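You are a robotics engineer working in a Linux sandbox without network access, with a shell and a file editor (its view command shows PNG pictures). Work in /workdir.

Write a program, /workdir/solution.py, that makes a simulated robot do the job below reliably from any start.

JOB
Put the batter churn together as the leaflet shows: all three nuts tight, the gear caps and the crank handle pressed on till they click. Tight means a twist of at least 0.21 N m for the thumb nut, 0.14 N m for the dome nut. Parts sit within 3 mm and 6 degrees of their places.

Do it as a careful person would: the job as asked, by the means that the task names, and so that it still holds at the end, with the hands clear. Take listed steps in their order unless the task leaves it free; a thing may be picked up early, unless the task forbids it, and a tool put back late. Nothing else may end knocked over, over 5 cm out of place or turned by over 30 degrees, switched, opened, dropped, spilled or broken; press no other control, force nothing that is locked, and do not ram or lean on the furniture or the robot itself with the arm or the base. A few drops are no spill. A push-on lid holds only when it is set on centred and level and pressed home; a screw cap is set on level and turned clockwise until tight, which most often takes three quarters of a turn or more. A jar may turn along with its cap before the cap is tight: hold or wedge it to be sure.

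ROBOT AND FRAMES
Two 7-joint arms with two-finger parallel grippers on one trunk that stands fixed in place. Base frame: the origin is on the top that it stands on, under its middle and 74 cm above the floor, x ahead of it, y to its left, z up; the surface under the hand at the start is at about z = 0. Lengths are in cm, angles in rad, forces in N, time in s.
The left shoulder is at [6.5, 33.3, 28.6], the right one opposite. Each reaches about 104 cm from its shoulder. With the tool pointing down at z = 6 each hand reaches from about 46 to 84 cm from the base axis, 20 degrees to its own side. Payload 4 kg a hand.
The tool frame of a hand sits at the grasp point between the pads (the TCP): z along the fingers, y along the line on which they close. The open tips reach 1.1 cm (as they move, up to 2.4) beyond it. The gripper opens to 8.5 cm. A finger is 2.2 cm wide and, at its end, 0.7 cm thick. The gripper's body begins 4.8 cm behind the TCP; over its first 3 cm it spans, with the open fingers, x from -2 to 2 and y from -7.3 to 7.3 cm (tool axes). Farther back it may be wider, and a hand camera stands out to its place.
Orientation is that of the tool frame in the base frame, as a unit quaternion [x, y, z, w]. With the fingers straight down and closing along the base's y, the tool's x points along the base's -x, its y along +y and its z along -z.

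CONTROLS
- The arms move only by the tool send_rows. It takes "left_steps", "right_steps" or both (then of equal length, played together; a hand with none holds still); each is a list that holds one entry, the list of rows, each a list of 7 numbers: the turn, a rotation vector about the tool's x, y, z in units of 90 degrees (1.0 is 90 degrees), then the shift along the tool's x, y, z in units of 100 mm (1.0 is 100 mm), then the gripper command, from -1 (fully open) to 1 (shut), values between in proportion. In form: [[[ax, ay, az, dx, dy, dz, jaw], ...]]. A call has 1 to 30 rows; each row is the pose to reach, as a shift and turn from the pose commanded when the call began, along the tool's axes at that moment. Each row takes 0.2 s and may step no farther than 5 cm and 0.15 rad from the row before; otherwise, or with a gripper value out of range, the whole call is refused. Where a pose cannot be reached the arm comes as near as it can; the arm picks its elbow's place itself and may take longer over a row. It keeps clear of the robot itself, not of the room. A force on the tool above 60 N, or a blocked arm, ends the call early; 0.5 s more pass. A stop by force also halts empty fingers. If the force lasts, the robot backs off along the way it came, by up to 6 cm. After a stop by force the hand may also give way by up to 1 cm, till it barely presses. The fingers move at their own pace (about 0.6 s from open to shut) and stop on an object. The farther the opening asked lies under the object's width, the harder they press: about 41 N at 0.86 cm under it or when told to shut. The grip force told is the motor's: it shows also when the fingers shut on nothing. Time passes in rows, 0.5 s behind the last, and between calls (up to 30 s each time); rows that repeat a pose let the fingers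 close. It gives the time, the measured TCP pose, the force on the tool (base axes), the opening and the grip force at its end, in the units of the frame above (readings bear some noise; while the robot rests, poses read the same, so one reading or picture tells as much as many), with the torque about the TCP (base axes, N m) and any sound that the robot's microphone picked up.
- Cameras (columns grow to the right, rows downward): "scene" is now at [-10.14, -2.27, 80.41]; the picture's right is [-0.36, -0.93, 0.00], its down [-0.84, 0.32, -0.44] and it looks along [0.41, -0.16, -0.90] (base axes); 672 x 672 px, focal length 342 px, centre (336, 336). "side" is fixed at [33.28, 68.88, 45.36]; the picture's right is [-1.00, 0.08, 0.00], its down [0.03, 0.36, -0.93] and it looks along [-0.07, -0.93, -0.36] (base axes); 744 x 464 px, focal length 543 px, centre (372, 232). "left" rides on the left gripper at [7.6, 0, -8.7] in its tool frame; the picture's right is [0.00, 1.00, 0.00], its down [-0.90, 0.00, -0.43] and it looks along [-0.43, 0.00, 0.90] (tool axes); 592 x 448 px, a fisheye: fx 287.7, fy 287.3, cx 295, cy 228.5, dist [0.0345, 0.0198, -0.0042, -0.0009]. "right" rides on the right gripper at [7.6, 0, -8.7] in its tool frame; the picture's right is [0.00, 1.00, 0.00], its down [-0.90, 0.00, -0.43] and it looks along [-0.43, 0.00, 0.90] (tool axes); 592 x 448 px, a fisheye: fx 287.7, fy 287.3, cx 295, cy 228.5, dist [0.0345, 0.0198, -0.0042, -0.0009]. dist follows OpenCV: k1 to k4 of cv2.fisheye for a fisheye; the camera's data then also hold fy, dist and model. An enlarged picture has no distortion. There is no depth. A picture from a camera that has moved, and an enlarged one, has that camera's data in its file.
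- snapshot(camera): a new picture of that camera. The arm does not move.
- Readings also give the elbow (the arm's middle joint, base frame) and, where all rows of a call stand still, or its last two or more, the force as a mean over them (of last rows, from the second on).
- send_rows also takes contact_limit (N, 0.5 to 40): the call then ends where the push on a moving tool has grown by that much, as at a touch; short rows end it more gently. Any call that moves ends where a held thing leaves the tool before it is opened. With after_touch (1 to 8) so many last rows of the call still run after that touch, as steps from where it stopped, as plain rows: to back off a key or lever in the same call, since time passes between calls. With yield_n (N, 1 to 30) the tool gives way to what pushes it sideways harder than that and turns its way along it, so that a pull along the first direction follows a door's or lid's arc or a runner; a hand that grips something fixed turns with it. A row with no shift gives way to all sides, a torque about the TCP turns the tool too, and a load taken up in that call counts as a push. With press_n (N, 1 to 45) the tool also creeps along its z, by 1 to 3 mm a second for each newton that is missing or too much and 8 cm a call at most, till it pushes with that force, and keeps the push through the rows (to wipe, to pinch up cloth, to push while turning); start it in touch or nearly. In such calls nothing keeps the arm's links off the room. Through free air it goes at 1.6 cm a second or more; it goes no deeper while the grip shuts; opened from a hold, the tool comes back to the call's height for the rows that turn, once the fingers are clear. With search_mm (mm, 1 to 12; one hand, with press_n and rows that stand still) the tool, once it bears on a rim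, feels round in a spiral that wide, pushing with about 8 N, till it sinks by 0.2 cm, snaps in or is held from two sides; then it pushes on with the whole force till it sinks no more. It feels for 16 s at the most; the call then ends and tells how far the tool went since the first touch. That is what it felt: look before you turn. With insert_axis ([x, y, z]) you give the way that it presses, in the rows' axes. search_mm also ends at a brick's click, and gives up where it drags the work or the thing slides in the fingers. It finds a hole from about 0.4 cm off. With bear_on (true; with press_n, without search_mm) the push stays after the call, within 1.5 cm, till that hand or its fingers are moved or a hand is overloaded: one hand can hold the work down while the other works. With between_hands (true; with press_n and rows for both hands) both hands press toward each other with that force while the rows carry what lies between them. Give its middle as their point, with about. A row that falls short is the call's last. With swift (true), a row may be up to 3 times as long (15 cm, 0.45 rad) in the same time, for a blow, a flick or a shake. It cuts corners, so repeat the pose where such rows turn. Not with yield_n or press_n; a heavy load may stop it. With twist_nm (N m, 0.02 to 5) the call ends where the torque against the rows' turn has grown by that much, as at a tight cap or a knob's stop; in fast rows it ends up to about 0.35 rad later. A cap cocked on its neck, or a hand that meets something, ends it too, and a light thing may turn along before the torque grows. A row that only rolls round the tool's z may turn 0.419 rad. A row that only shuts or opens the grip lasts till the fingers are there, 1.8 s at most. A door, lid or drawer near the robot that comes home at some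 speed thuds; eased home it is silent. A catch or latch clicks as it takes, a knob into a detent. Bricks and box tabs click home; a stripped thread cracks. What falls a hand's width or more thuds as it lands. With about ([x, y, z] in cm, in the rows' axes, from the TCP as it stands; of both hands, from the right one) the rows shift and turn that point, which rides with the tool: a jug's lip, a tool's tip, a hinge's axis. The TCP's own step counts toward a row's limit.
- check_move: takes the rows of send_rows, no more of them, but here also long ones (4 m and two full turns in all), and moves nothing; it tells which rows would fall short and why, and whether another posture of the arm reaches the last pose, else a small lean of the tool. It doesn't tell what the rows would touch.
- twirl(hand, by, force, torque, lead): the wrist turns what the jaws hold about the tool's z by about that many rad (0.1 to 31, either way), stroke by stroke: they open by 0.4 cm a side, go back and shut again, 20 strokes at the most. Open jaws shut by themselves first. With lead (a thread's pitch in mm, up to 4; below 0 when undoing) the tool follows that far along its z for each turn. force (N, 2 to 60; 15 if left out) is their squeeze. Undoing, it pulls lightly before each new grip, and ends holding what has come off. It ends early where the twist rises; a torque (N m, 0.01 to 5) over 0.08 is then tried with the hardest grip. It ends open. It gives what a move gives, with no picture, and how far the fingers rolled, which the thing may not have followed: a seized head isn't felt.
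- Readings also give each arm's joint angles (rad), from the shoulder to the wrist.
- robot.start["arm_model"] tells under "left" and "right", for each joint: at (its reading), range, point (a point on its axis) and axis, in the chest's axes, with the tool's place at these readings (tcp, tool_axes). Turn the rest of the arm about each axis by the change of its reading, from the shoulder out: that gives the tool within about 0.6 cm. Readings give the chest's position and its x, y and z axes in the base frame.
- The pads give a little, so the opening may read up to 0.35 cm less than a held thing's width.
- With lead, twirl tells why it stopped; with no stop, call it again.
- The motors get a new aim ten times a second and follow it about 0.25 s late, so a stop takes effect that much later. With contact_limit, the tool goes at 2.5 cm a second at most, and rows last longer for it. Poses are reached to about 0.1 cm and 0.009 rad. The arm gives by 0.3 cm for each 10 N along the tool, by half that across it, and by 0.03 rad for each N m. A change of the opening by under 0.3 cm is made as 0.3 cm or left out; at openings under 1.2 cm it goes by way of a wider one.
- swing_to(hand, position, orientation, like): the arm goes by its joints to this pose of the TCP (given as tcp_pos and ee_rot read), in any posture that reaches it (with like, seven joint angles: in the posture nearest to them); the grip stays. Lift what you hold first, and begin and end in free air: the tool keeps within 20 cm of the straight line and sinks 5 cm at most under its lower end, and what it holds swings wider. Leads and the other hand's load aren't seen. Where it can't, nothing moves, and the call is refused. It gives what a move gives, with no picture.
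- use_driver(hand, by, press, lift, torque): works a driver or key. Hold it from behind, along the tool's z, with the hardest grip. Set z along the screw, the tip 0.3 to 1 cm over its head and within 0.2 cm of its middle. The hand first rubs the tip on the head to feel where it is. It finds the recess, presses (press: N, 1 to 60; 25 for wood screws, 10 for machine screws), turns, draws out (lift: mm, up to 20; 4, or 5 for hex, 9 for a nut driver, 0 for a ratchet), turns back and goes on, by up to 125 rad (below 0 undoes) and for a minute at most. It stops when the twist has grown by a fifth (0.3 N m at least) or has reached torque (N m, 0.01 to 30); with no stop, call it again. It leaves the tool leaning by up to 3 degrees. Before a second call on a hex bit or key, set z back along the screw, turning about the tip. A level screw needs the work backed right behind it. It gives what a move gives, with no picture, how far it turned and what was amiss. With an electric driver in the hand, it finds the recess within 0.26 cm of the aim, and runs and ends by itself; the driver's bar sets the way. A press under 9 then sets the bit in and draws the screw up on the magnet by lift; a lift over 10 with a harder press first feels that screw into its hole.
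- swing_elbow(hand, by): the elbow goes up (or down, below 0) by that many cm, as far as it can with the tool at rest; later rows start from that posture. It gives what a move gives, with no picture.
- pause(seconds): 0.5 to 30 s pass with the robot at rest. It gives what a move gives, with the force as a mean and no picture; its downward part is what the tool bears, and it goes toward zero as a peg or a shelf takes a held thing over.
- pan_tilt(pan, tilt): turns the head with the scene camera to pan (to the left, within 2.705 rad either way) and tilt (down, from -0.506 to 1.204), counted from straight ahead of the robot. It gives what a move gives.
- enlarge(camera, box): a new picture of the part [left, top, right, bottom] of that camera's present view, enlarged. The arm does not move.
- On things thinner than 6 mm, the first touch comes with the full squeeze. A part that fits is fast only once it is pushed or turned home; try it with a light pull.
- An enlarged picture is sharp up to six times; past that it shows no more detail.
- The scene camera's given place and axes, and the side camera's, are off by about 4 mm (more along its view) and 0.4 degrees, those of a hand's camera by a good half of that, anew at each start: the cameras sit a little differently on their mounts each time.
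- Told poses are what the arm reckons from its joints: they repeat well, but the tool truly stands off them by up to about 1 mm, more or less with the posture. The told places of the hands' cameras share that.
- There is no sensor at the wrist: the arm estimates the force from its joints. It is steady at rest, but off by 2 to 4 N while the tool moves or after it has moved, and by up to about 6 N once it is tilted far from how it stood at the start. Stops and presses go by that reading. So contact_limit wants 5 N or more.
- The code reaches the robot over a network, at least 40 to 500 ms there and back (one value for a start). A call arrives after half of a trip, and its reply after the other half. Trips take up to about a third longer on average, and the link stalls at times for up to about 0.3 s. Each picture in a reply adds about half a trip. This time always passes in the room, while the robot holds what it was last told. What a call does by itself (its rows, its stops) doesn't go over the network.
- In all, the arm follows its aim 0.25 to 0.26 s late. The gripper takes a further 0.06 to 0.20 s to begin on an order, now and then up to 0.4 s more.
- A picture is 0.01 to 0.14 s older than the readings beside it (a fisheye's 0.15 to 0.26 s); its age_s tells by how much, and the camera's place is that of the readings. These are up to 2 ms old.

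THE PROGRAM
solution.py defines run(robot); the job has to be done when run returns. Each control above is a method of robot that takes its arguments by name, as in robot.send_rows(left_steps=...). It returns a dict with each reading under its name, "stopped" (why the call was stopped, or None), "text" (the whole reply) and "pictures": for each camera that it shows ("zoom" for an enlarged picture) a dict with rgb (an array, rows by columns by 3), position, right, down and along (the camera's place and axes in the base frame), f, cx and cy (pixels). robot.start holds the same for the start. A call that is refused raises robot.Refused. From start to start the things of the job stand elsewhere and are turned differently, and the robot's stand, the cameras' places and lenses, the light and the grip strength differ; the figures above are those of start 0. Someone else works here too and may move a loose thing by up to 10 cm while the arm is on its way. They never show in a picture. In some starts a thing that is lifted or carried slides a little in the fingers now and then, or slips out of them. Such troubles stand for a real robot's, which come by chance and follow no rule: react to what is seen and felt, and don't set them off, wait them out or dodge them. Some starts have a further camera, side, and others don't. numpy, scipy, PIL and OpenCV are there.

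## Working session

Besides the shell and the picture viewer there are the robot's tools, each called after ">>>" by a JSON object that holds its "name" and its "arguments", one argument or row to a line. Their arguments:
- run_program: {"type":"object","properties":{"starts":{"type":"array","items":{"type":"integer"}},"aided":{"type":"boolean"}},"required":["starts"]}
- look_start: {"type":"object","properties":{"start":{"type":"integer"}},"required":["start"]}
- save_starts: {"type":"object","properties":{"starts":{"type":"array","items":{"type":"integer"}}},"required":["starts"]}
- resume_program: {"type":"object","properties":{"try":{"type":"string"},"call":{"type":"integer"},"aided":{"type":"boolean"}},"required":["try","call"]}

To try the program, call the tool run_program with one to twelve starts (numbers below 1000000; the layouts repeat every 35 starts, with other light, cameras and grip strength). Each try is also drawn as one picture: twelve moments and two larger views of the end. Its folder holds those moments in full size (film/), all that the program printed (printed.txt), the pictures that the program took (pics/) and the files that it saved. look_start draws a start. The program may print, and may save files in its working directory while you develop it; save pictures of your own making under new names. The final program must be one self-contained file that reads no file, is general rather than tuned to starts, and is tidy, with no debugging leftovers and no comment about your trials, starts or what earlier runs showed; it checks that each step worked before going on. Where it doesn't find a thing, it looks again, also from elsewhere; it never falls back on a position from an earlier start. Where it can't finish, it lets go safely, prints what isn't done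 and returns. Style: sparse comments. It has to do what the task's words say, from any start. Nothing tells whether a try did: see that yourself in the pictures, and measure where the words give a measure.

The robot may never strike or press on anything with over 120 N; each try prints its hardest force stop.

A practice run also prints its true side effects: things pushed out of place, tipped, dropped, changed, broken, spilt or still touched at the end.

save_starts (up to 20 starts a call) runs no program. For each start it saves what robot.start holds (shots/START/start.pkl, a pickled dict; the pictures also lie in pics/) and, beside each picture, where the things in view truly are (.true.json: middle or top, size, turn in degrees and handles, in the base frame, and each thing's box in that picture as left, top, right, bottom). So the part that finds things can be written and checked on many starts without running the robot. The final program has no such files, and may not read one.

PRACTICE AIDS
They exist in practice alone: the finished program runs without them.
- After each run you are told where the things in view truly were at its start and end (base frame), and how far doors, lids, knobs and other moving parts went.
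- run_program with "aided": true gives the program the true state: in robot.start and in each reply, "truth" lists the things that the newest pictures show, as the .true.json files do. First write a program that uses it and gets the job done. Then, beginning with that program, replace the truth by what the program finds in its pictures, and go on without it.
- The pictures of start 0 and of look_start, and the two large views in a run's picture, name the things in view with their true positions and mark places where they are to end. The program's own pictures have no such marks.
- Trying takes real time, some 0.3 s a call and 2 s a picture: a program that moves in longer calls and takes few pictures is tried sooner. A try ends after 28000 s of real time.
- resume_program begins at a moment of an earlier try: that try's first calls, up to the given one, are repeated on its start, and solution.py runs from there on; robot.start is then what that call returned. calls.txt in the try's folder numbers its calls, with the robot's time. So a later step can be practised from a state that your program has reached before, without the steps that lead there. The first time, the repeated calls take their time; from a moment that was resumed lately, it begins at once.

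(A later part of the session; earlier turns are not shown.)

```bash
cd /workdir && cat src/h_job.py
```

```text
# ---------------------------------------------------------------- picking and placing

APPROACH_SLACK, HOME = 1.7, 0.28
OFFSETS = np.array([(x, y, z) for x, y, _ in lattice(7, 3.5) if np.hypot(x, y) < 8 for z in (0, 1.5, 3, 5.5, 8.5, 12)])
STILL = np.zeros((8, 6))

Plan = collections.namedtuple("Plan", "cost hand thing grasp width")


def raised(pose, height, axis=UP):
    return frame(height * axis) @ pose


def released(width):
    return max(width + 0.65, 1.25)


def backed(kind, pose, tool):
    """The tool drawn back till its fingers are off a part."""
    points = apply(inverse(tool) @ pose, kind.shape.cloud)
    return tool @ shift(z=points[(abs(points[:, :2]) < (1.3, 3)).all(1), 2].min(initial=1.5) - 3.0)


def matched(pose, like, keys):
    """The pose turned about its z, as far as the part's symmetry allows, to lie nearest to another."""
    angle = yaw_of(inverse(pose) @ like)
    return pose @ turn(UP, angle - wrap(angle, 2 * PI / keys) if keys else angle)


def differs(a, b, distance, angle):
    change = six_of(inverse(a) @ b)
    return np.linalg.norm(change[:3]) > distance or np.linalg.norm(change[3:]) > angle


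class Planner:
    """Finds out how a thing can be taken and left, with the other arm parked."""

    def __init__(self, worker, thing):
        self.thing, self.kind, self.known, self.chance = thing, thing.kind, {}, worker.chance
        self.spaces = {hand: worker.space_alone(hand, [thing]) for hand in worker.hands}

    def easiest(self, hand, poses, grasp, opening, rise):
        """The cost of the best tool pose for a grasp on the thing in one of some poses, and that tool pose."""
        key = hand.side, poses[0].tobytes(), grasp.tobytes(), opening
        if key in self.known:
        space, options, best = self.spaces[hand], [], (np.inf, None)
        for pose, twin in itertools.product(poses, self.kind.symmetries):
            tool = pose @ twin @ grasp
            joints = hand.linkage.solve(tool, 0.35) if tool[2, 2] < -0.25 else None
            if joints is not None:
                lean = PI - tilt_of(tool)
                cost = 1.2 * lean + 0.6 * lean ** 2 + 3 * tool[2, 1] ** 2 + 0.12 * joints[6] ** 2 + 0.1 * joints[4] ** 2
                options.append((cost + self.chance(), tool, joints, pose))
        for cost, tool, joints, pose in sorted(options, key=lambda option: option[0]):
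            if cost >= best[0]:
                break
            gap = space.gap(joints, opening, tool)
            if gap > 0.1:
                gap = min(gap, space.reach(backed(self.kind, pose, tool), opening)[1], space.reach(raised(tool, rise), opening)[1])
            cost += 3 * max(0, 1.0 - gap) ** 2 + 12 * max(0, 0.4 - gap)
            if gap > 0.1 and cost < best[0]:
                best = cost, tool
        self.known[key] = best
        return best

    def leaving(self, hand, seat, grasp, width):
        if seat.host and apply(grasp, [(x, 0, tip_reach(width)) for x in (-1.1, 1.1)])[:, 2].min() < 0:
            return np.inf, None
        return self.easiest(hand, [seat.pose @ way for way in seat.ways], grasp, released(width), seat.entry + 3)

    def plan(self, pose, seat, grasps):
        """The best way to take the thing from a pose to a seat (or just to grip it), if there is one."""
        kind, best = self.kind, None
        rise = next(iter(self.spaces.values())).way_out(apply(pose, kind.shape.cloud))
        for grasp, hand in itertools.product(grasps, self.spaces):
            if best and seat and seat.host and best.cost < 1.2 * (PI - tilt_of(grasp.pose)) * (1 + pose[2, 2]):
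                continue
            cost, tool = self.easiest(hand, [kind.levelled(pose)], grasp.pose, grasp.width + APPROACH_SLACK, rise)
            if tool is not None:
                cost += 0.5 * (grasp.pose[2, 0] < -0.01) + (self.leaving(hand, seat, grasp.pose, grasp.width)[0] if seat else 0)
                if cost < (best.cost if best else np.inf):
                    best = Plan(cost, hand, self.thing, inverse(pose) @ tool, grasp.width)
        return best

    def direct(self, pose, seat):
        """A plan that brings the thing to its seat in one go."""
        kind = self.kind
        for grasps in (kind.usual, kind.steep + ([] if kind.twins else kind.low_grasps(pose))):
            plan = self.plan(pose, seat, grasps)
            if plan and plan.cost < 9:
                return plan
        return None


class Handler(Worker):
    def stations(self, hand, hover, points, opening, without, height):
        """A far tool pose, about that much over the hover, and a near one, from which the points show in two directions."""
        space, cover, middle = Space(self.scene, hand), self.scene.cover(without, points.mean(0)), points.mean(0)
        screen = finger_shape(opening) + (hand.load.kind.shape.moved(hand.grip) if hand.load else Shape())
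        eye, options = hand.mount[:3, 3], []
        for offset in OFFSETS:
            pose = frame(offset) @ hover
            local = apply(inverse(pose), points)
            seen = hand.lens.shows(local, 25) & ~screen.hides(local, eye, -0.1) & ~cover.hides(points, apply(pose, eye))
            options.append((seen.mean() + 0.3 * self.chance(), offset, unit(apply(pose, eye) - middle), pose))

        def best(merit, toward):
            for option in sorted(options, key=lambda option: merit(*option[:3]), reverse=True):
                if space.reach(option[3], opening, hand.load_points)[1] > 0.5 or not option[1].any():
                    if space.straight(option[3], toward, opening, hand.load_points) > least:
                        return option
            raise Trouble("there is no room to look")

        least = min(0.3, space.reach(hover, opening, hand.load_points)[1] - 0.1)
        near = best(lambda seen, offset, sight: seen - 0.035 * np.linalg.norm(offset), hover)
        far = best(lambda seen, offset, sight: seen + min(np.arccos(min(1, sight @ near[2])), 0.6) + 0.3 * sight[2]
                   + 0.12 * min(offset[2], height) - 0.015 * np.linalg.norm(offset), near[3])
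        return far[3], near[3]

    def sight(self, plan):
        """Looks at a thing from two places on the way to it, and notes its pose."""
        hand, thing, kind = plan.hand, plan.thing, plan.thing.kind
        expected, opening, model = thing.pose, plan.width + APPROACH_SLACK, kind.model(thing.pose)
        self.park(hand.other)
        marks = apply(expected, (kind.outline if model is kind.shape else model).edges[::4, 0])
        far, near = self.stations(hand, backed(kind, expected, expected @ plan.grasp), marks, opening, [thing], 5.5)
        hand.open(opening)
        self.travel(hand, far)
        if thing.fitted and self.track(hand):
            raise Trouble("the churn has moved")
        cover, views = self.scene.cover([thing], thing.middle), hand.inspect(expected, kind.spots + (0, 0, 0, 0.8))
        fit = recognise(kind, views, [expected], 1.2, 0.2, cover, LOOSE if tilt_of(expected) > 0.05 else None)
        dbg('far', kind.name, views and views[0].n, round(fit.score, 2), fit.count, six_of(inverse(expected) @ fit.pose))
        if fit.score > 0.3:
            if differs(expected, matched(fit.pose, expected, kind.keys), 1.2, 0.3):
                thing.pose = fit.pose
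                raise Trouble(f"the {kind.name} has moved")
            hand.move(frame(fit.pose[:3, 3] - expected[:3, 3]) @ near)
            last = hand.inspect(fit.pose, kind.spots)
            fit = self.scene.refine(thing, views + last, fit.pose, cover)
            check = Fit(model, last, fit.pose, 0.1 * np.array(LOOSE), 0.1, cover) if last else fit
            dbg('near', last and last[-1].n, round(fit.score, 2), fit.count, round(check.score, 2), fit.pose[:3, 3], 'tilt', round(tilt_of(fit.pose), 3))
            if fit.score > Scene.LIKELY and check.score > 0.65 * fit.score:
                thing.pose = fit.pose
                if fit.pose[:3, 2] @ expected[:3, 2] < 0.92:
                    raise Trouble(f"the {kind.name} lies otherwise")
                return matched(fit.pose, expected, kind.keys) @ plan.grasp
        self.scene.letdowns.append(thing)
        raise Lost(thing, "is not where it was")

    @staticmethod
    def enclose(plan, tool):
        """Brings the open fingers round a thing."""
        hand, thing = plan.hand, plan.thing
        hand.move(backed(thing.kind, thing.pose, tool))
        hand.way_back = hand.aim, plan.width + APPROACH_SLACK
        if hand.move(tool, 0.4, contact_limit=9):
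            raise Lost(thing, "has something in the way of the fingers")

    @staticmethod
    def back_off(hand):
        (pose, opening), hand.way_back = hand.way_back, None
        if hand.opening < opening - 0.3:
            hand.open(opening)
        hand.move(pose @ shift(z=-1), 0.8)

    def take(self, plan):
        hand, thing, tool = plan.hand, plan.thing, self.sight(plan)
        self.enclose(plan, tool)
        hand.open(0)
        dbg('grip', hand.opening)
        if not max(0.5 * plan.width, plan.width - 0.45) < hand.opening < plan.width + 0.45:
            raise Lost(thing, "is not rightly in the fingers")
        hand.load, hand.span, hand.way_back = thing, plan.width, None
        hand.grip = shift(y=-(inverse(hand.pose) @ tool)[1, 3]) @ inverse(hand.pose) @ thing.pose
        self.lift(hand)

    def lift(self, hand, least=4.5):
        rise = Space(self.scene, hand).way_out(apply(hand.pose, hand.load_points), least)
        if rise and hand.move(raised(hand.aim, rise), 0.5, contact_limit=20):
            raise Trouble(f"the {hand.load.kind.name} is caught")

    @staticmethod
    def gauge(hand):
        """Measures how the load sits in the fingers; a change is believed only where it fits clearly better."""
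        kind, pads = hand.load.kind, hand.pose @ shift(z=1.5)
        views = hand.inspect(hand.pose @ hand.grip, kind.spots + (0, 0, 0, 0.3))
        shape = kind.shape.moved(shift(z=-1.5) @ hand.grip)
        fits = [Fit(shape, views, pads, (0.01, 0.03, 0.005, 0.003, 0.002, 0.01), 0.1),
                Fit(shape, views, pads, (0.1, 0.06, 0.02, 0.02, 0.03, 0.04), 0.25),
                locate(shape, views, [pads @ turn(Y, pitch) for pitch in np.linspace(-0.4, 0.4, 21)],
                       lattice(1.0, 0.1, (pads[:3, 0], pads[:3, 2])), 0.1, (0.15, 0.06, 0.1, 0.02, 0.05, 0.04), keep=5)]
        fit = fits[np.argmax([fit.score - doubt for fit, doubt in zip(fits, (0, 0.04, 0.14))])]
        dbg('held', views[0].n, [round(f.score, 2) for f in fits], fits.index(fit), six_of(inverse(pads) @ fit.pose) * 10)
        if fit.score < 0.3:
            raise Trouble(f"the {kind.name} has shifted in the fingers")
        hand.grip = inverse(hand.pose) @ fit.pose @ shift(z=-1.5) @ hand.grip

    def track(self, hand):
        """Checks where the churn stands now; returns whether it has moved."""
        foot, view = self.scene.one(FOOT), hand.glance()
        parts = [thing for thing in self.scene.things if thing.fitted]
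        large = [thing for thing in parts if thing.kind in LARGE]
        shape = sum((thing.body for thing in parts if thing in large or thing.kind is THUMB_NUT), Shape()).moved(inverse(foot.pose))
        for thing in parts:
            shape.solids += [] if thing in large else thing.body.moved(inverse(foot.pose)).solids
        if hand.load:
            view.screen = view.screen + hand.load.kind.shape.moved(hand.pose @ hand.grip)
        spread = (0.5, 0.5, 0.05, 0.002, 0.002, 0.05)
        fit = Fit(shape, [view], foot.pose, spread, 0.5)
        dbg('track', view.n, round(fit.score, 2), fit.count, six_of(inverse(foot.pose) @ fit.pose) * 10)
        if fit.score < 0.45:
            poses = [frame(spot) @ foot.pose @ turn(UP, yaw) for spot in lattice(8, 8) for yaw in np.arange(-PI / 2, PI / 2, 0.08)]
            other = locate(shape, [view], poses, lattice(4, 0.5), 0.5, spread, keep=8)
            dbg('retrack', round(other.score, 2), other.count, six_of(inverse(foot.pose) @ other.pose) * 10)
            if other.score > fit.score + 0.15 and other.count > 110:
                fit = other
        if fit.score < 0.35 or fit.count < 30:
            raise Lost(foot, "does not show where it was")
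        before = foot.pose
        motion = upright((*fit.pose[:2, 3], before[2, 3]), yaw_of(fit.pose)) @ inverse(before)
        for thing in parts:
            thing.pose = motion @ thing.pose
        return differs(before, foot.pose, 0.5, 0.04)

    def find_churn(self):
        for hand in self.lookouts(self.scene.one(FOOT).middle):
            with contextlib.suppress(Lost):
                return self.track(hand)
        raise Trouble("the churn is not to be seen")

    def respin(self, hand, thing):
        """Measures how a fitted part that spins freely stands now; returns whether it has turned."""
        kind, before = thing.kind, thing.pose
        views = hand.inspect(before, kind.spots)
        cover = self.scene.cover([thing, hand.load]) + hand.load.kind.shape.moved(hand.pose @ hand.grip)
        fit = spun(kind, views, before, (0.1, 0.1, 0.03, 0.02, 0.05, 0.05), cover)
        dbg('respin', views and views[0].n, round(fit.score, 2), fit.count, six_of(inverse(before) @ fit.pose) * 10)
        if fit.score > 0.3 and fit.count > 35:
            thing.pose = frame(before[:3, 3], (turn(UP, yaw_of(fit.pose) - yaw_of(before)) @ before)[:3, :3])
        return differs(before, thing.pose, 1, 0.15)

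    def line_up(self, hand, seat):
        """Brings the load over its seat; returns the load's pose once seated."""
        thing, kind = hand.load, hand.load.kind
        marks = seat.marks.edges[:, 0]
        marks = marks[(np.linalg.norm(marks[:, None] - seat.spots[:, :3], axis=-1) < 0.7 * seat.spots[:, 3]).any(1)]
        top = max(part.pose[2, 3] + part.kind.top for part in self.scene.things if part.fitted)
        for _ in range(4):
            before, goal = seat.pose, Planner(self, thing).leaving(hand, seat, inverse(hand.grip), hand.span)[1]
            if goal is None:
                self.set_down(hand)
                raise Lost(thing, "had to be put down")
            sitting, hover = inverse(before) @ goal @ hand.grip, raised(goal, seat.entry + 0.6, seat.axis)
            far, near = self.stations(hand, hover, apply(before, marks[::len(marks) // 40 + 1]), hand.opening,
                                      [thing, seat.host], max(3, top + 1.5 - apply(hover, hand.load_points)[:, 2].min()))
            self.travel(hand, far)
            if self.track(hand) or seat.host.kind in SMALL and kind is not CAP and self.respin(hand, seat.host):
                continue
            place = seat.pose
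            views = hand.inspect(place, seat.spots)
            hand.move(frame(place[:3, 3] - before[:3, 3]) @ near, 1.5)
            views += hand.inspect(place, seat.spots)
            for view in views:
                view.screen = view.screen + kind.shape.moved(view.tool @ hand.grip)
            fit = locate(seat.marks, views, [place], lattice(0.42, 0.06), 0.06, (0.3, 0.3, 0.08, 0.002, 0.002, 0.05),
                         self.scene.cover([thing, seat.host], place[:3, 3]))
            dbg('seat', views[0].n, round(fit.score, 2), fit.count, six_of(inverse(place) @ fit.pose) * 10)
            if fit.score < 0.33:
                continue
            seated, grip = fit.pose @ sitting, hand.grip
            hand.move(raised(seated @ inverse(grip), seat.entry + 0.6, seat.axis), 1.0)
            self.gauge(hand)
            if not differs(inverse(grip), inverse(hand.grip), 0.3, 0.06):
                hand.settle(raised(seated @ inverse(hand.grip), seat.entry + 0.35, seat.axis))
                return seated
        raise Trouble(f"the {kind.name} cannot be brought over its place")

    @staticmethod
    def lower(hand, goal, height, pace, axis=UP, limit=7):
        """Goes straight down to a height over the goal; returns whether it touched something before."""
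        return hand.pose[2, 3] > goal[2, 3] + height + 0.05 and hand.move(raised(goal, height, axis), pace, contact_limit=limit)

    def insert(self, hand, goal, seat):
        """Lowers the load into its seat, feeling for the way in if it is held up; returns whether it is home."""
        hand.heard, down = "", (-seat.axis @ goal[:3, :3]).tolist()
        legs = [(seat.entry - 1.2, 0.09), (1.5, 0.35)] * (seat.entry > 3) + [(-0.3, 0.09)]
        any(self.lower(hand, goal, height, pace, seat.axis) for height, pace in legs)
        dbg('lowered', round(hand.pose[2, 3] - goal[2, 3], 2), (hand.pose - goal)[:2, 3] * 10)
        for _ in range(2):
            height = hand.pose[2, 3] - goal[2, 3]
            if height > seat.play:
                hand.rows(STILL, press_n=10, search_mm=3, insert_axis=down)
                dbg('searched', round(hand.pose[2, 3] - goal[2, 3], 2), (hand.pose - goal)[:2, 3] * 10)
                if hand.pose[2, 3] - goal[2, 3] > height - 0.15:
                    break
        if hand.pose[2, 3] - goal[2, 3] > seat.play:
            return False
        for force in (16, 25, 36) * seat.clicks:
            if not hand.clicked:
                hand.rows(STILL, press_n=force, insert_axis=down)
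        return hand.clicked or not seat.clicks

    def let_go(self, hand):
        thing, hand.load = hand.load, None
        thing.pose = hand.pose @ hand.grip
        hand.way_back = backed(thing.kind, thing.pose, hand.aim), released(hand.span)
        self.back_off(hand)

    def confirm(self, hand, thing, seated):
        """Looks whether a part sits as meant; if not, notes how it does sit."""
        kind, cover = thing.kind, self.scene.cover([thing], thing.middle)
        views = hand.inspect(seated, kind.spots)
        fit = spun(kind, views, seated, (0.06, 0.06, 0.2, 0.02, 0.02, 0.06), cover)
        dbg('confirm', views[0].n, round(fit.score, 2), fit.count, six_of(inverse(seated) @ fit.pose) * 10, fit.pose[:3, 3])
        if fit.score > 0.33 and np.linalg.norm((fit.pose - seated)[:3, 3]) < 0.33 and tilt_of(inverse(seated) @ fit.pose) < 0.1:
            return fit.pose
        tries = [raised(seated, z) @ turn(heading(k * PI / 4), tilt) for z in np.arange(0, 2.5, 0.4)
                 for k, tilt in [(0, 0), *itertools.product(range(8), (0.1, 0.25))]]
        thing.pose = locate(kind.shape, views, tries, lattice(0.6, 0.2), 0.2, LOOSE, cover, 6).pose
        raise Trouble(f"the {kind.name} does not sit in its place")

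    def bare_places(self, thing, lay):
        """Seats just over the bare table for a thing held in some way, the handiest first."""
        kind, (far, right) = thing.kind, self.scene.walls
        others = cKDTree(np.r_[self.scene.points([thing]), self.scene.clutter][:, :2])
        spots = lattice(60, 3) + (36, 0, 0)
        spots = spots[(spots[:, 0] > 17) & (spots[:, 0] < far - 8) & (abs(spots[:, 1] - right - 60) < 50)]
        room = others.query(spots[:, :2])[0] - kind.radius
        tray = self.scene.one(TRAY)
        if tray:
            room[(abs(apply(inverse(tray.pose), spots)[:, :2]) < TRAY.size).all(1)] = 0
        order = np.argsort(np.linalg.norm(spots - (thing.middle + (38, 0, 0)) / 2, axis=1) - 3 * np.minimum(room, 8))
        for spot, way in itertools.product(spots[order][room[order] > 2][:60:3], turns(8 if kind.folds or abs(lay[2, 2]) < 0.99 else 1)):
            held, settled = (frame(spot - apply(pose, kind.middle) * (1, 1, 0)) @ kind.grounded(pose)
                             for pose in (way @ lay, way @ kind.lays[0]))
            yield Seat(None, raised(held, 1.0), sag=inverse(raised(held, 1.0)) @ settled)

    def set_down(self, hand, places=()):
        """Lays the load on the table: at one of these places, or else wherever there is room."""
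        thing, planner = hand.load, Planner(self, hand.load)
        anywhere = (place for lay in (*thing.kind.lays, hand.pose @ hand.grip) for place in self.bare_places(thing, lay))
        for place in itertools.chain(places, anywhere):
            goal = planner.leaving(hand, place, inverse(hand.grip), hand.span)[1]
            if goal is None or cKDTree(self.scene.clutter).query(place.pose[:3, 3] * (1, 1, 0))[0] < 3:
                continue
            self.travel(hand, raised(goal, 2.5))
            self.lower(hand, goal, 0.3, 0.4) or self.lower(hand, goal, -1.3, 0.1, limit=6)
            if hand.pose[2, 3] - goal[2, 3] < 0.4:
                return self.let_go(hand)
            self.scene.clutter = np.r_[self.scene.clutter, apply(goal, hand.load_points) * (1, 1, 0)]
            self.lift(hand)
        raise Trouble(f"there is no room to put the {thing.kind.name} down")

    def restage(self, planner, seat):
        """Sets a thing upright or moves it to where it is easier to take; returns whether there was a way."""
        thing, kind = planner.thing, planner.kind
        grasps = [grasp for grasp in kind.usual + kind.steep + kind.low_grasps(thing.pose) if planner.plan(thing.pose, None, [grasp])]
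        for lay in (*kind.lays, thing.pose) if grasps else ():
            firsts = ((planner.plan(thing.pose, place, grasps), place) for place in self.bare_places(thing, lay))
            ways = ((first, planner.direct(place.pose @ place.sag, seat), place) for first, place in firsts if first)
            options = list(itertools.islice((way for way in ways if way[1]), 10))
            if options:
                first, second, place = min(options, key=lambda way: way[0].cost + way[1].cost)
                dbg('===== stage', kind.name, first.hand.side, round(first.cost, 2), round(second.cost, 2), 'w', first.width, 'lean', round(PI - tilt_of(thing.pose @ first.grasp), 2), 'lay', round(tilt_of(lay), 2), thing.middle, place.pose[:3, 3])
                self.take(first)
                self.set_down(first.hand, [place])
                self.search(thing, -thing.kind.radius)
                return True
        return False

    def choose(self, kind, seat):
        """A plan for a loose thing of the kind; one is first moved if no hand can do it in one go."""
        for _ in range(4):
            if not self.scene.loose(kind):
                self.explore(kind)
            planners = sorted((Planner(self, thing) for thing in self.scene.loose(kind)), key=lambda planner: self.dice.random())
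            plans = [plan for plan in (planner.direct(planner.thing.pose, seat) for planner in planners) if plan]
            if plans:
                return min(plans, key=lambda plan: plan.cost + 10 * max(0, Scene.SURE - plan.thing.score))
            if not any(self.restage(planner, seat) for planner in planners):
                self.scene.letdowns.append(planners[0].thing)
                raise Lost(planners[0].thing, "seems to lie where no hand can take it")
        raise Trouble(f"the {kind.name} lies awkwardly")

    def fit(self, kind, seat):
        """Takes a part, unless a hand holds one already, and puts it into its seat."""
        hand = next((hand for hand in self.hands if hand.load), None)
        if not hand:
            plan = self.choose(kind, seat)
            dbg('=====', kind.name, plan.hand.side, round(plan.cost, 2), 'lean', round(PI - tilt_of(plan.grasp), 2), plan.thing.middle)
            hand = plan.hand
            self.take(plan)
            self.gauge(hand)
        thing = hand.load
        for _ in range(3):
            seated = self.line_up(hand, seat)
            if self.insert(hand, seated @ inverse(hand.grip), seat):
                break
            self.lift(hand)
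        else:
            raise Trouble(f"the {kind.name} does not go home")
        self.let_go(hand)
        found = seated if seat.clicks else self.confirm(hand, thing, seated @ seat.sag)
        thing.pose = upright((*(found if kind is BRIDGE else seat.pose)[:2, 3], seat.pose[2, 3]), yaw_of(found)) @ seat.sag
        thing.fitted, thing.score, seat.part = True, 1.0, thing
        return thing
```

```bash
cd /workdir && cat src/i_run.py src/z_debug.py; cat ev.sh ex.sh lg.sh lib.py
```

```text
# ---------------------------------------------------------------- the job

TRIES = 12
THREAD_PITCH_MM = 1.5


class Assembler(Handler):
    def clear_hands(self, keep=False):
        """After a mishap: gets the fingers out of the things, and puts down what is held unless it is to be kept."""
        for hand in self.hands:
            if hand.way_back:
                self.back_off(hand)
            if hand.load:
                self.lift(hand, 0)
                if not keep:
                    thing = hand.load
                    self.set_down(hand)
                    thing.score = 0.0

    def persist(self, step, *arguments):
        """Does a step, setting things right and trying again when it goes wrong."""
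        lost = None
        for self.failures in range(TRIES):
            try:
                if self.failures:
                    self.clear_hands(keep=self.failures % 3 > 0 and (not lost or lost.fitted))
                if lost and not lost.fitted:
                    self.search(lost)
                elif lost:
                    self.find_churn()
                lost = None
                return step(*arguments)
            except Trouble as trouble:
                print(f"Trouble: {trouble}")
                dbg('TROUBLE', trouble)
                lost = trouble.thing if isinstance(trouble, Lost) else lost
        raise Trouble(f"it went wrong {TRIES} times")

    def grip_plan(self, part, grasps):
        plan = Planner(self, part).plan(part.pose, None, grasps)
        if not plan:
            raise Trouble(f"no hand reaches the {part.kind.name}")
        dbg('===== at', part.kind.name, plan.hand.side, round(plan.cost, 2))
        return plan

    def square_up(self, wiper, seat):
        """Sees that a wiper stands square in its slot; shutting the fingers on it sets it right."""
        for _ in range(3):
            plan = self.grip_plan(wiper, WIPER.usual)
            self.sight(plan)
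            squared = matched(seat.pose, wiper.pose, 2)
            askew, wiper.pose = abs(yaw_of(inverse(squared) @ wiper.pose)), squared
            dbg('askew', round(askew, 3))
            if askew < 0.06:
                return
            self.enclose(plan, squared @ plan.grasp)
            plan.hand.open(plan.width - 0.4)
            self.back_off(plan.hand)
        raise Trouble("a wiper stays askew")

    def tighten(self, nut, height, torque):
        """Runs a nut down its thread to that height and tightens it."""
        kind, place = nut.kind, nut.pose
        plan = self.grip_plan(nut, kind.grasps((0,)))
        hand, tool = plan.hand, self.sight(plan)
        self.enclose(plan, tool)
        lowest = tool[2, 3] - nut.pose[2, 3] + height
        tight, rolled = False, 0.0
        while not tight and rolled < 55:
            reply = hand.call("twirl", hand=hand.side, by=31, force=15, torque=torque, lead=THREAD_PITCH_MM)
            tight, rolled = "torque asked" in (reply["stopped"] or ""), rolled + max(reply.get("fingers rolled", 0), 5)
            if reply["stopped"] and not tight:
                break
            if not tight and hand.pose[2, 3] < lowest:
                hand.move(raised(hand.pose, lowest - hand.pose[2, 3] + 0.1))
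        hand.way_back = raised(hand.aim, 2.5), 0
        self.back_off(hand)
        seated = upright((*nut.pose[:2, 3], height), yaw_of(nut.pose))
        tries = [raised(seated, z) @ twin for z in np.arange(0, 1, 0.1) for twin in kind.twins or [np.eye(4)]]
        fit = locate(kind.shape, hand.inspect(seated, kind.spots), tries, np.zeros((1, 3)), 0.08,
                     (0.03, 0.03, 0.2, 0.01, 0.01, 0.1), self.scene.cover([nut]))
        dbg('tightened', tight, round(rolled, 1), round(fit.score, 2), (fit.pose - seated)[:3, 3] * 10)
        nut.pose = upright((*place[:2, 3], max(height, fit.pose[2, 3])), yaw_of(fit.pose))
        if not tight or fit.score > 0.33 and fit.pose[2, 3] > height + HOME:
            raise Trouble(f"the {kind.name} is not tight on its seat")

    def fasten(self, kind, seat, height, torque):
        nut = seat.part or self.fit(kind, seat)
        try:
            self.tighten(nut, height, torque)
        except Lost as lost:
            if lost.thing is nut:
                nut.fitted, seat.part = False, None
            raise

    def put(self, kind, host, offset, entry, spots, **options):
        part = self.persist(self.fit, kind, Seat(host, offset, entry, spots, **options))
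        checkpoint(self, kind.name.replace(' ', '') + str(sum(t.fitted for t in self.scene.all(kind))))
        return part

    def screw_on(self, kind, bridge, x, z, thread, marks, torque):
        seat = Seat(bridge, shift(x, 0, z + thread), 0.35, [(0, 0, -0.2, 1.8)], marks.moved(shift(z=-thread)), play=0.17)
        self.persist(self.fasten, kind, seat, bridge.pose[2, 3] + z, torque)
        checkpoint(self, 'tight' + str(sum(t.fitted for t in self.scene.all(kind))) + kind.name[0])

    def assemble(self):
        """Follows the leaflet, telling each step when it is done."""
        self.draw_back()
        self.persist(self.explore, FOOT)
        for hand in (self.right, self.left):
            self.persist(self.calibrate, hand)
        foot = self.scene.one(FOOT)
        foot.fitted = True
        checkpoint(self, 'calib')
        yield "foot"
        self.put(BOWL, foot, shift(z=BOWL_Z), 1.0, FOOT.spots - (0, 0, BOWL_Z, 0))
        yield "bowl"
        bridge = self.put(BRIDGE, foot, shift(z=BRIDGE_TOP), 2.3, FOOT.spots - (0, 0, BRIDGE_TOP, 0))
        yield "bridge"
        for x in (POST_X, -POST_X):
            self.screw_on(THUMB_NUT, bridge, x, 0, 0.8, stud_shape(), 0.3)
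        yield "thumb nuts"
        slots = [shift(x, 0, 0.1) for x in (SLOT_X + 0.04, -SLOT_X - 0.04)]
        wipers = [self.put(WIPER, bridge, slot, 7.3, [(0, 0, 0, 3)]) for slot in slots]
        yield "wipers"
        beaters = [self.put(BEATER, bridge, shift(x), 8.85, [(0, 0, 0, 3.2)]) for x in (BEATER_X, -BEATER_X)]
        yield "beaters"
        for beater in beaters:
            self.put(SMALL_GEAR, beater, shift(z=GEAR_Z), 2.45, [(0, 0, 1.2, 2.8)])
        yield "small gears"
        for beater in beaters:
            self.put(CAP, beater, shift(z=CAP_Z), 0.65, [(0, 0, 0.3, 1.8)], clicks=True)
        for wiper, slot in zip(wipers, slots):
            self.persist(self.square_up, wiper, Seat(bridge, slot))
        yield "gear caps"
        gear = self.put(LARGE_GEAR, bridge, shift(z=GEAR_Z), 5.5, [(0, 0, 4.5, 2.5), (0, 0, 0, 2.5)])
        yield "large gear"
        lengthwise = [way for way in turns(4) if abs((inverse(bridge.pose) @ gear.pose @ way)[0, 0]) > 0.7]
        crank = self.put(CRANK, gear, shift(z=CRANK_Z - GEAR_Z), 2.1, [(0, 0, 0.5, 3.2)], ways=lengthwise,
                         sag=shift(z=0.08) @ turn(Y, 0.07))
        yield "crank arm"
        self.screw_on(DOME_NUT, bridge, 0, DOME_Z, 0.6, spindle_tip_shape(), 0.2)
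        yield "dome nut"
        self.put(HANDLE, crank, shift(CRANK_REACH, 0, CRANK_THICK), 1.4, [(0, 0, 1.2, 1.6)], marks=crank_pin_shape(), clicks=True)
        yield "crank handle"

    def withdraw(self):
        self.persist(self.clear_hands)
        for hand in self.hands:
            self.persist(self.park, hand)


STEPS = ["foot", "bowl", "bridge", "thumb nuts", "wipers", "beaters", "small gears", "gear caps", "large gear",
         "crank arm", "dome nut", "crank handle"]


def run(robot):
    assembler, done = Assembler(robot), []
    try:
        for step in assembler.assemble():
            done.append(step)
        print("The churn is assembled.")
    except Trouble as trouble:
        print(f"Stopped, as {trouble}. Not done: {', '.join(step for step in STEPS if step not in done)}.")
    try:
        assembler.withdraw()
    except Trouble:
        print("The hands could not be parked.")

# ======== development harness (not part of the final file)
import pickle, time, traceback, sys
_L = open('log.txt', 'w'); _T0 = time.time()
np.set_printoptions(precision=2, suppress=True, linewidth=200, legacy='1.25')
def dbg(*a): print(*a, file=_L, flush=True)
class _Spy:
    def __init__(s, robot): s.r = robot; s.start = robot.start; s.Refused = robot.Refused; s.n = 0; s.pics = 0
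    def __getattr__(s, name):
        def f(**k):
            side = k.get('hand') or k.get('camera') or ('left' if 'left_steps' in k else 'right' if 'right_steps' in k else '')
            opt = {a: b for a, b in k.items() if a not in ('left_steps', 'right_steps', 'hand', 'camera', 'orientation', 'like', 'position', 'box')}
            try: r = getattr(s.r, name)(**k)
            except s.r.Refused as e:
                dbg('   REFUSED', name, side, k.get('position'), e); raise
            s.n += 1
            extra = [l for l in r['text'].split('\n') if not l.startswith(('time_s', 'left_', 'right_', 'chest', 'head', 'left joints', 'right joints', 'truth'))]
            if name in ('enlarge', 'snapshot'): s.pics += 1; _moves(r); return r
            if name == 'pause' and not extra: return r
            _moves(r)
            h = side or 'left'; st = k.get(h + '_steps')
            dbg(f"   #{s.n} t{r.get('time_s', 0):.0f} {h[0]} {name[:5]}", f"{len(st[0])}r j{st[0][-1][6]:.2f}" if st else '', opt or '', r.get(h + '_tcp_pos'), 'F', r.get(h + '_force'), 'w', r.get(h + '_grip_width'), r.get(h + '_gripper_force'),
                ('J',r.get(h+'_joint angles'),'T',r.get(h+'_ft_torque')) if name=='twirl' or 'twist_nm' in k else '', ('STOP ' + str(r['stopped']).replace('the force on the tool changed by as much as was asked; the commanded pose now lies on the row\'s line, as far along as the tool got','touch').replace('stopped in ','')) if r['stopped'] else '', ' | '.join(e for e in extra if e != r['stopped'] and not e.startswith('stopped')))
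            return r
        return f
_seen={}; _W=[]; _held={}; _TF=open('truth.txt','w')
from scipy.optimize import linear_sum_assignment as _lsa
def _moves(r):
    try: _moves_(r)
    except Exception as e: dbg('HARNESS',repr(e))
def _moves_(r):
    T=r.get('truth') or []
    n=_W[0].left.robot.n if _W else 0
    for name in {t['name'] for t in T}:
        now=[t for t in T if t['name']==name]; old=_seen.setdefault(name,[])
        pairs=list(zip(*_lsa(np.array([[np.linalg.norm(np.subtract(t['centre'],u['centre'])) for u in old] for t in now])))) if old else []
        for i,t in enumerate(now):
            if i not in [a for a,b in pairs]: old.append(dict(t))
        for i,j in pairs:
            t,u=now[i],old[j]; c=np.array(t['centre']); d=np.linalg.norm(c-u['centre'])
            if d>3 and len(old)<2 and name in ('wire beater','bowl wiper','small gear','gear cap','thumb nut'): old.append(dict(t)); continue
            h=next((h for w in _W for h in w.hands if h.load and _TN.get(h.load.kind.name,h.load.kind.name)==name and (np.linalg.norm(h.read('tcp_pos')-u['centre'])<h.load.kind.radius+4.5 or u.get('held')) and u is min(old,key=lambda o:np.linalg.norm(apply(h.pose@h.grip,h.load.kind.middle)-o['centre'])-50*o.get('held',0))),None)
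            if h:
                P=frame(r[h.side+'_tcp_pos'],Rotation.from_quat(r[h.side+'_ee_rot']).as_matrix()) if h.side+'_tcp_pos' in r else h.pose; rel=apply(inverse(P),c)
                if u.get('held') and np.linalg.norm(rel-u['rel'])>0.3: dbg('SLIDE',n,name,u['rel'],'->',rel,'at',c,t['yaw'],t['tilt']); u['rel']=rel
                if not u.get('held'): u['rel']=rel
                u['held']=True
            elif u.get('held'): u['held']=False; dbg('LEFT',n,name,t['centre'],t['yaw'],t['tilt'])
            if d>0.16 or abs(t['tilt']-u['tilt'])>1 or abs(wrap(t['yaw']-u['yaw'],360))>1 or h:
                if not h and (d>0.16 or abs(t['tilt']-u['tilt'])>1 or abs(wrap(t['yaw']-u['yaw'],360))>1): dbg('TRUTH',n,name,u['centre'],u['yaw'],u['tilt'],'->',t['centre'],t['yaw'],t['tilt'])
                print(n,name,t['centre'],t['yaw'],t['tilt'],file=_TF,flush=True)
                u.update(t)
_WI=Worker.__init__
def _wi(s,robot): _WI(s,robot); _W[:]=[s]
Worker.__init__=_wi
_TN={'foot':'churn foot','bowl':'steel mixing bowl','bridge':'churn bridge','wiper':'bowl wiper','beater':'wire beater'}
def report(scene, T, kind=None):
    if kind is FOOT: return
    for t in scene.loose(kind) if kind else scene.things:
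        c=[u for u in T if u['name']==_TN.get(t.kind.name,t.kind.name)]; e=''
        if c:
            u=min(c,key=lambda u:np.linalg.norm(u['centre']-t.middle)); e=f"err {t.middle-u['centre']} tilt {np.degrees(tilt_of(t.pose)):.0f}/{u['tilt']} yaw {np.degrees(yaw_of(t.pose)):.0f}/{u['yaw']}"
        dbg((' FOUND' if kind else ' R') if not c or np.linalg.norm(t.middle-u['centre'])<1.2 or t.kind is LEAFLET else 'TRUTH-MISS',t.kind.name,t.middle.round(1),round(t.score,2),e)
    if not kind: dbg('walls',scene.walls)
_pick=[]
_V=View.__init__
def _vi(s,picture,tool,mount,opening,arms=None):
    _V(s,picture,tool,mount,opening,arms); s.raw=(picture,tool,mount,opening); s.n=len(_pick); _pick.append(1)
    if _KEEP:
        import os; os.makedirs('v',exist_ok=True)
        p=dict(picture); p['rgb']=cv2.imencode('.jpg',picture['rgb'],[1,95])[1]; pickle.dump((p,tool,mount,opening,arms and arms.solids),open(f'v/{s.n}.pkl','wb'))
View.__init__=_vi
_KEEP=True
_run = run
def run(robot):
    spy = _Spy(robot)
    global _START
    _START = robot.start
    try: _run(spy)
    except Exception:
        dbg(''.join(l for l in traceback.format_exc().splitlines(True)[-9:] if '^^' not in l)); print(traceback.format_exc().splitlines()[-1])
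    for w in _W: checkpoint(w,'end')
    dbg('real', round(time.time() - _T0), 'cpu', round(time.process_time()), 'calls', spy.n, 'pics', spy.pics)
_KINDS={k.name:k for k in LARGE+SMALL+(RACK,LEAFLET)}
def checkpoint(w,name):
    if name=='calib' and _seen: report(w.scene,[u for v in _seen.values() for u in v])
    r=w.left.robot; dbg('CHECKPOINT',name,'call',r.n,'real',round(time.time()-_T0))
    pickle.dump(([(t.kind.name,t.pose,t.score,t.fitted) for t in w.scene.things],w.scene.right_wall,[(h.mount,h.jaw) for h in w.hands],{k:v for k,v in w.left.readings.items() if k not in('pictures',)},_START,w.scene.clutter),open(f'ck_{name}.pkl','wb'))
def restore(robot,cls,path):
    things,wall,hands,readings,start,*rest=pickle.load(open('/workdir/runs/'+path,'rb'))
    global _START
    _START=start; robot.start={**start,**readings,**{k:v for k,v in robot.start.items() if k!='pictures'}}
    w=cls(robot); w.scene.right_wall=wall
    if rest: w.scene.clutter=rest[0]
    for n,p,s,f in things: t=Thing(_KINDS[n],p,s); t.fitted=f; w.scene.things.append(t)
    for h,(m,j) in zip(w.hands,hands): h.mount,h.jaw=m,j
    return w
# events only
for r in "$@"; do echo "== $r"; grep -v '^  small\|^  large\|^vantage\|#settle' /workdir/runs/$r/log.txt | awk '/^=====/{h=$0; next} /^TRUTH|^SLIDE|^TROUBLE|REFUSED|thud|leant|crack|left the|^retrack|^searched|Error|^  File|^real/{ if(h!=""){print h; h=""}; print}' | grep -v '^TRUTH [0-9]* \(thumb\|dome\) nut \[\([^,]*, [^,]*\),.*-> \[\2,' | sed 's/  */ /g; s/\[ /[/g; s/ \]/]/g' | cut -c1-${W:-150}; done
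# ex.sh RUN PATTERN BEFORE AFTER [nth] [width]
n=$(grep -n "$2" /workdir/runs/$1/log.txt | sed -n "${5:-1}p" | cut -d: -f1)
sed -n "$((n-$3)),$((n+$4))p" /workdir/runs/$1/log.txt | grep -v '^  small\|^ R \|#settle' | sed "s/  */ /g; s/\[ /[/g; s/ \]/]/g; s/{'contact_limit': \([0-9]*\)}/cl\1/; s/, /,/g; s/ send_//" | cut -c1-${6:-130}
grep -v '^ R \|^  small\|^  large\|^vantage\|#settle' /workdir/runs/$1/log.txt | awk '!/^   #/ || /STOP|click|thud|leant|crack|left the/' | sed 's/  */ /g; s/\[ /[/g; s/ \]/]/g' | cut -c1-${2:-170}
import glob,pickle,json
from PIL import Image
for _f in sorted(glob.glob('/workdir/src/[a-i]_*.py')): exec(compile(open(_f).read(),_f,'exec'))
np.set_printoptions(precision=2,suppress=True,linewidth=170)
from tr import truth
def views_of(run):
    return [(s,View(p,T,MOUNT,8.5),q) for s,p,T,q in pickle.load(open(run+'/survey.pkl','rb'))]
def draw(view,shape,pose,im=None,col=(0,255,255),gain=1.3):
    im=np.clip(view.rgb*gain,0,255).astype(np.uint8) if im is None else im
    for u in view.sight(shape,pose)[1]: cv2.circle(im,(int(u[0]*16),int(u[1]*16)),14,col,-1,cv2.LINE_AA,4)
    return im
def save(ims,cols,w=None,name='m'):
    ims=[cv2.resize(m,(w,int(m.shape[0]*w/m.shape[1])),interpolation=cv2.INTER_AREA) if w else m for m in ims]
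    h=max(m.shape[0] for m in ims); w=max(m.shape[1] for m in ims); W=np.zeros((h*((len(ims)+cols-1)//cols),w*cols,3),np.uint8)
    for i,m in enumerate(ims): W[i//cols*h:i//cols*h+m.shape[0],i%cols*w:i%cols*w+m.shape[1]]=m
    Image.fromarray(W).save(f'/workdir/pics/{name}.png')
def dbg(*a): pass
def V(run,n):
    p,tool,mount,opening,arms=pickle.load(open(f'/workdir/runs/{run}/v/{n}.pkl','rb')); p['rgb']=cv2.imdecode(p['rgb'],1)
    a=Shape(); a.solids=arms or []
    return View(p,tool,mount,opening,a)
def allV(run): 
    import os
    return {n:V(run,n) for n in range(2,len(os.listdir(f'/workdir/runs/{run}/v')))}
def crop(view,shape,pose,r,size=300,gain=1.4,cover=None,at=None):
    c=apply(pose,(shape.cloud.min(0)+shape.cloud.max(0))/2) if at is None else at; u=view.project(c[None])[0]; k=size/2/(r*view.scale(c))
    im=cv2.warpAffine(np.clip(view.rgb*gain,0,255).astype(np.uint8),np.array([[k,0,size/2-k*u[0]],[0,k,size/2-k*u[1]]]),(size,size),flags=cv2.INTER_CUBIC)
    for p in (view.sight(shape,pose,cover)[1]-u)*k+size/2: cv2.circle(im,(int(p[0]*16),int(p[1]*16)),14,(0,255,255),-1,cv2.LINE_AA,4)
    return im
class _R:
    Refused=Exception
def offline(path):
    things,wall,hands,readings,start,*rest=pickle.load(open('/workdir/runs/'+path,'rb'))
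    r=_R(); r.start={**start,**readings}; w=globals().get('Assembler',Handler)(r); w.scene.right_wall=wall
    K={k.name:k for k in LARGE+SMALL+(RACK,LEAFLET)}
    if rest: w.scene.clutter=rest[0]
    for n,p,s,f in things: t=Thing(K[n],p,s); t.fitted=f; w.scene.things.append(t)
    for h,(m,j) in zip(w.hands,hands): h.mount,h.jaw=m,j
    return w
```

```bash
cd /workdir && W=150 sh ev.sh 023_start18 | head -30; sh ex.sh 023_start18 '===== bridge' 0 22 1 170
```

```text
== 023_start18
TRUTH-MISS gear cap [34. -64.7 1.1] 0.63 err [4.73 -18.1 -0.05] tilt 0/0 yaw 0/-79.0
===== bowl right 0.4 lean 0.12 [42.07 9.58 3.55]
TRUTH 128 steel mixing bowl [42.1, 9.7, 3.8] -70.0 0 -> [42.1, 9.5, 3.8] -72.0 0
===== bridge right 0.52 lean 0.0 [13.95 4.97 5.06]
TROUBLE the bridge has shifted in the fingers
SLIDE 170 churn bridge [0.09 0.02 5.07] -> [0.85 -0.04 5.3] at [28.6 -9.6 16.2] -158.0 17
SLIDE 171 churn bridge [0.85 -0.04 5.3] -> [-12.24 3.02 22.85] at [19. -33.6 1.9] 134.0 117
 #171 t339 r swing [29.99, -27.42, 24.75] F [1.3, 1.2, -0.2] w 0.0 18.4 STOP stopped (right hand): the held thing left the tool; the commanded pose is
TROUBLE the bridge has slipped out of the fingers
===== bridge right 1.06 lean 0.0 [21.96 -30.62 5.46]
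TROUBLE the bridge is not where it was
TROUBLE no bridge is to be seen
TROUBLE no bridge is to be seen
TROUBLE no bridge is to be seen
TROUBLE no bridge is to be seen
real 1799 cpu 481 calls 374 pics 159
===== bridge right 0.52 lean 0.0 [13.95 4.97 5.06]
 #150 t304 r 1r j0.41 [26.0,-16.27,12.93] F [1.2,0.8,-2.7] w 2.48 0.1 
 #151 t310 r swing [20.39,1.71,17.19] F [2.4,-0.4,0.0] w 2.48 0.1 
far bridge 85 0.56 366 [0.09 -0.05 0.18 0.02 0. 0.]
 #156 t315 r 4r j0.41 [13.38,5.19,11.84] F [0.8,1.1,-0.2] w 2.48 0.1 
near 90 0.54 670 0.55 [14.23 4.95 2.84] tilt 0.037
 #161 t318 r 1r j0.41 [13.94,5.12,11.97] F [-0.4,-0.2,0.1] w 2.48 0.0 
 #162 t321 r 11r j0.41 cl9 [14.05,5.01,7.63] F [1.3,0.3,0.7] w 2.48 0.0 
 #163 t323 r 1r j1.00 [14.04,5.03,7.63] F [1.4,0.6,0.2] w 0.8 21.7 
grip 0.8
 #164 t326 r 10r j1.00 cl20 [14.11,5.04,12.17] F [0.0,-0.8,-6.3] w 0.8 21.6 
held 91 [0.05,0.09,0.19] 1 [0.04 -0.2 -0.02 0.16 -0.1 0.17]
TROUBLE the bridge has shifted in the fingers
 #169 t332 r 10r j1.00 cl20 [14.07,4.97,16.67] F [1.1,-0.2,-5.5] w 0.8 21.9 
SLIDE 170 churn bridge [0.09 0.02 5.07] -> [0.85 -0.04 5.3] at [28.6 -9.6 16.2] -158.0 17
 #170 t336 r swing [28.61,-10.33,21.52] F [0.4,2.8,-4.3] w 0.56 20.7 
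SLIDE 171 churn bridge [0.85 -0.04 5.3] -> [-12.24 3.02 22.85] at [19. -33.6 1.9] 134.0 117
 #171 t339 r swing [29.99,-27.42,24.75] F [1.3,1.2,-0.2] w 0.0 18.4 STOP stopped (right hand): the held thing left the tool; the commanded pose is now the measured one 
TROUBLE the bridge has slipped out of the fingers
LEFT 172 churn bridge [19.0,-33.6,1.9] 134.0 117
 #172 t342 r swing [23.08,-28.99,33.97] F [2.9,-0.1,-3.2] w 0.0 18.1 
 #173 t344 r 1r j-1.00 [23.1,-28.98,33.96] F [3.0,0.1,-3.3] w 8.48 0.1 
 large tray [30. -52.] 0.57 128
```

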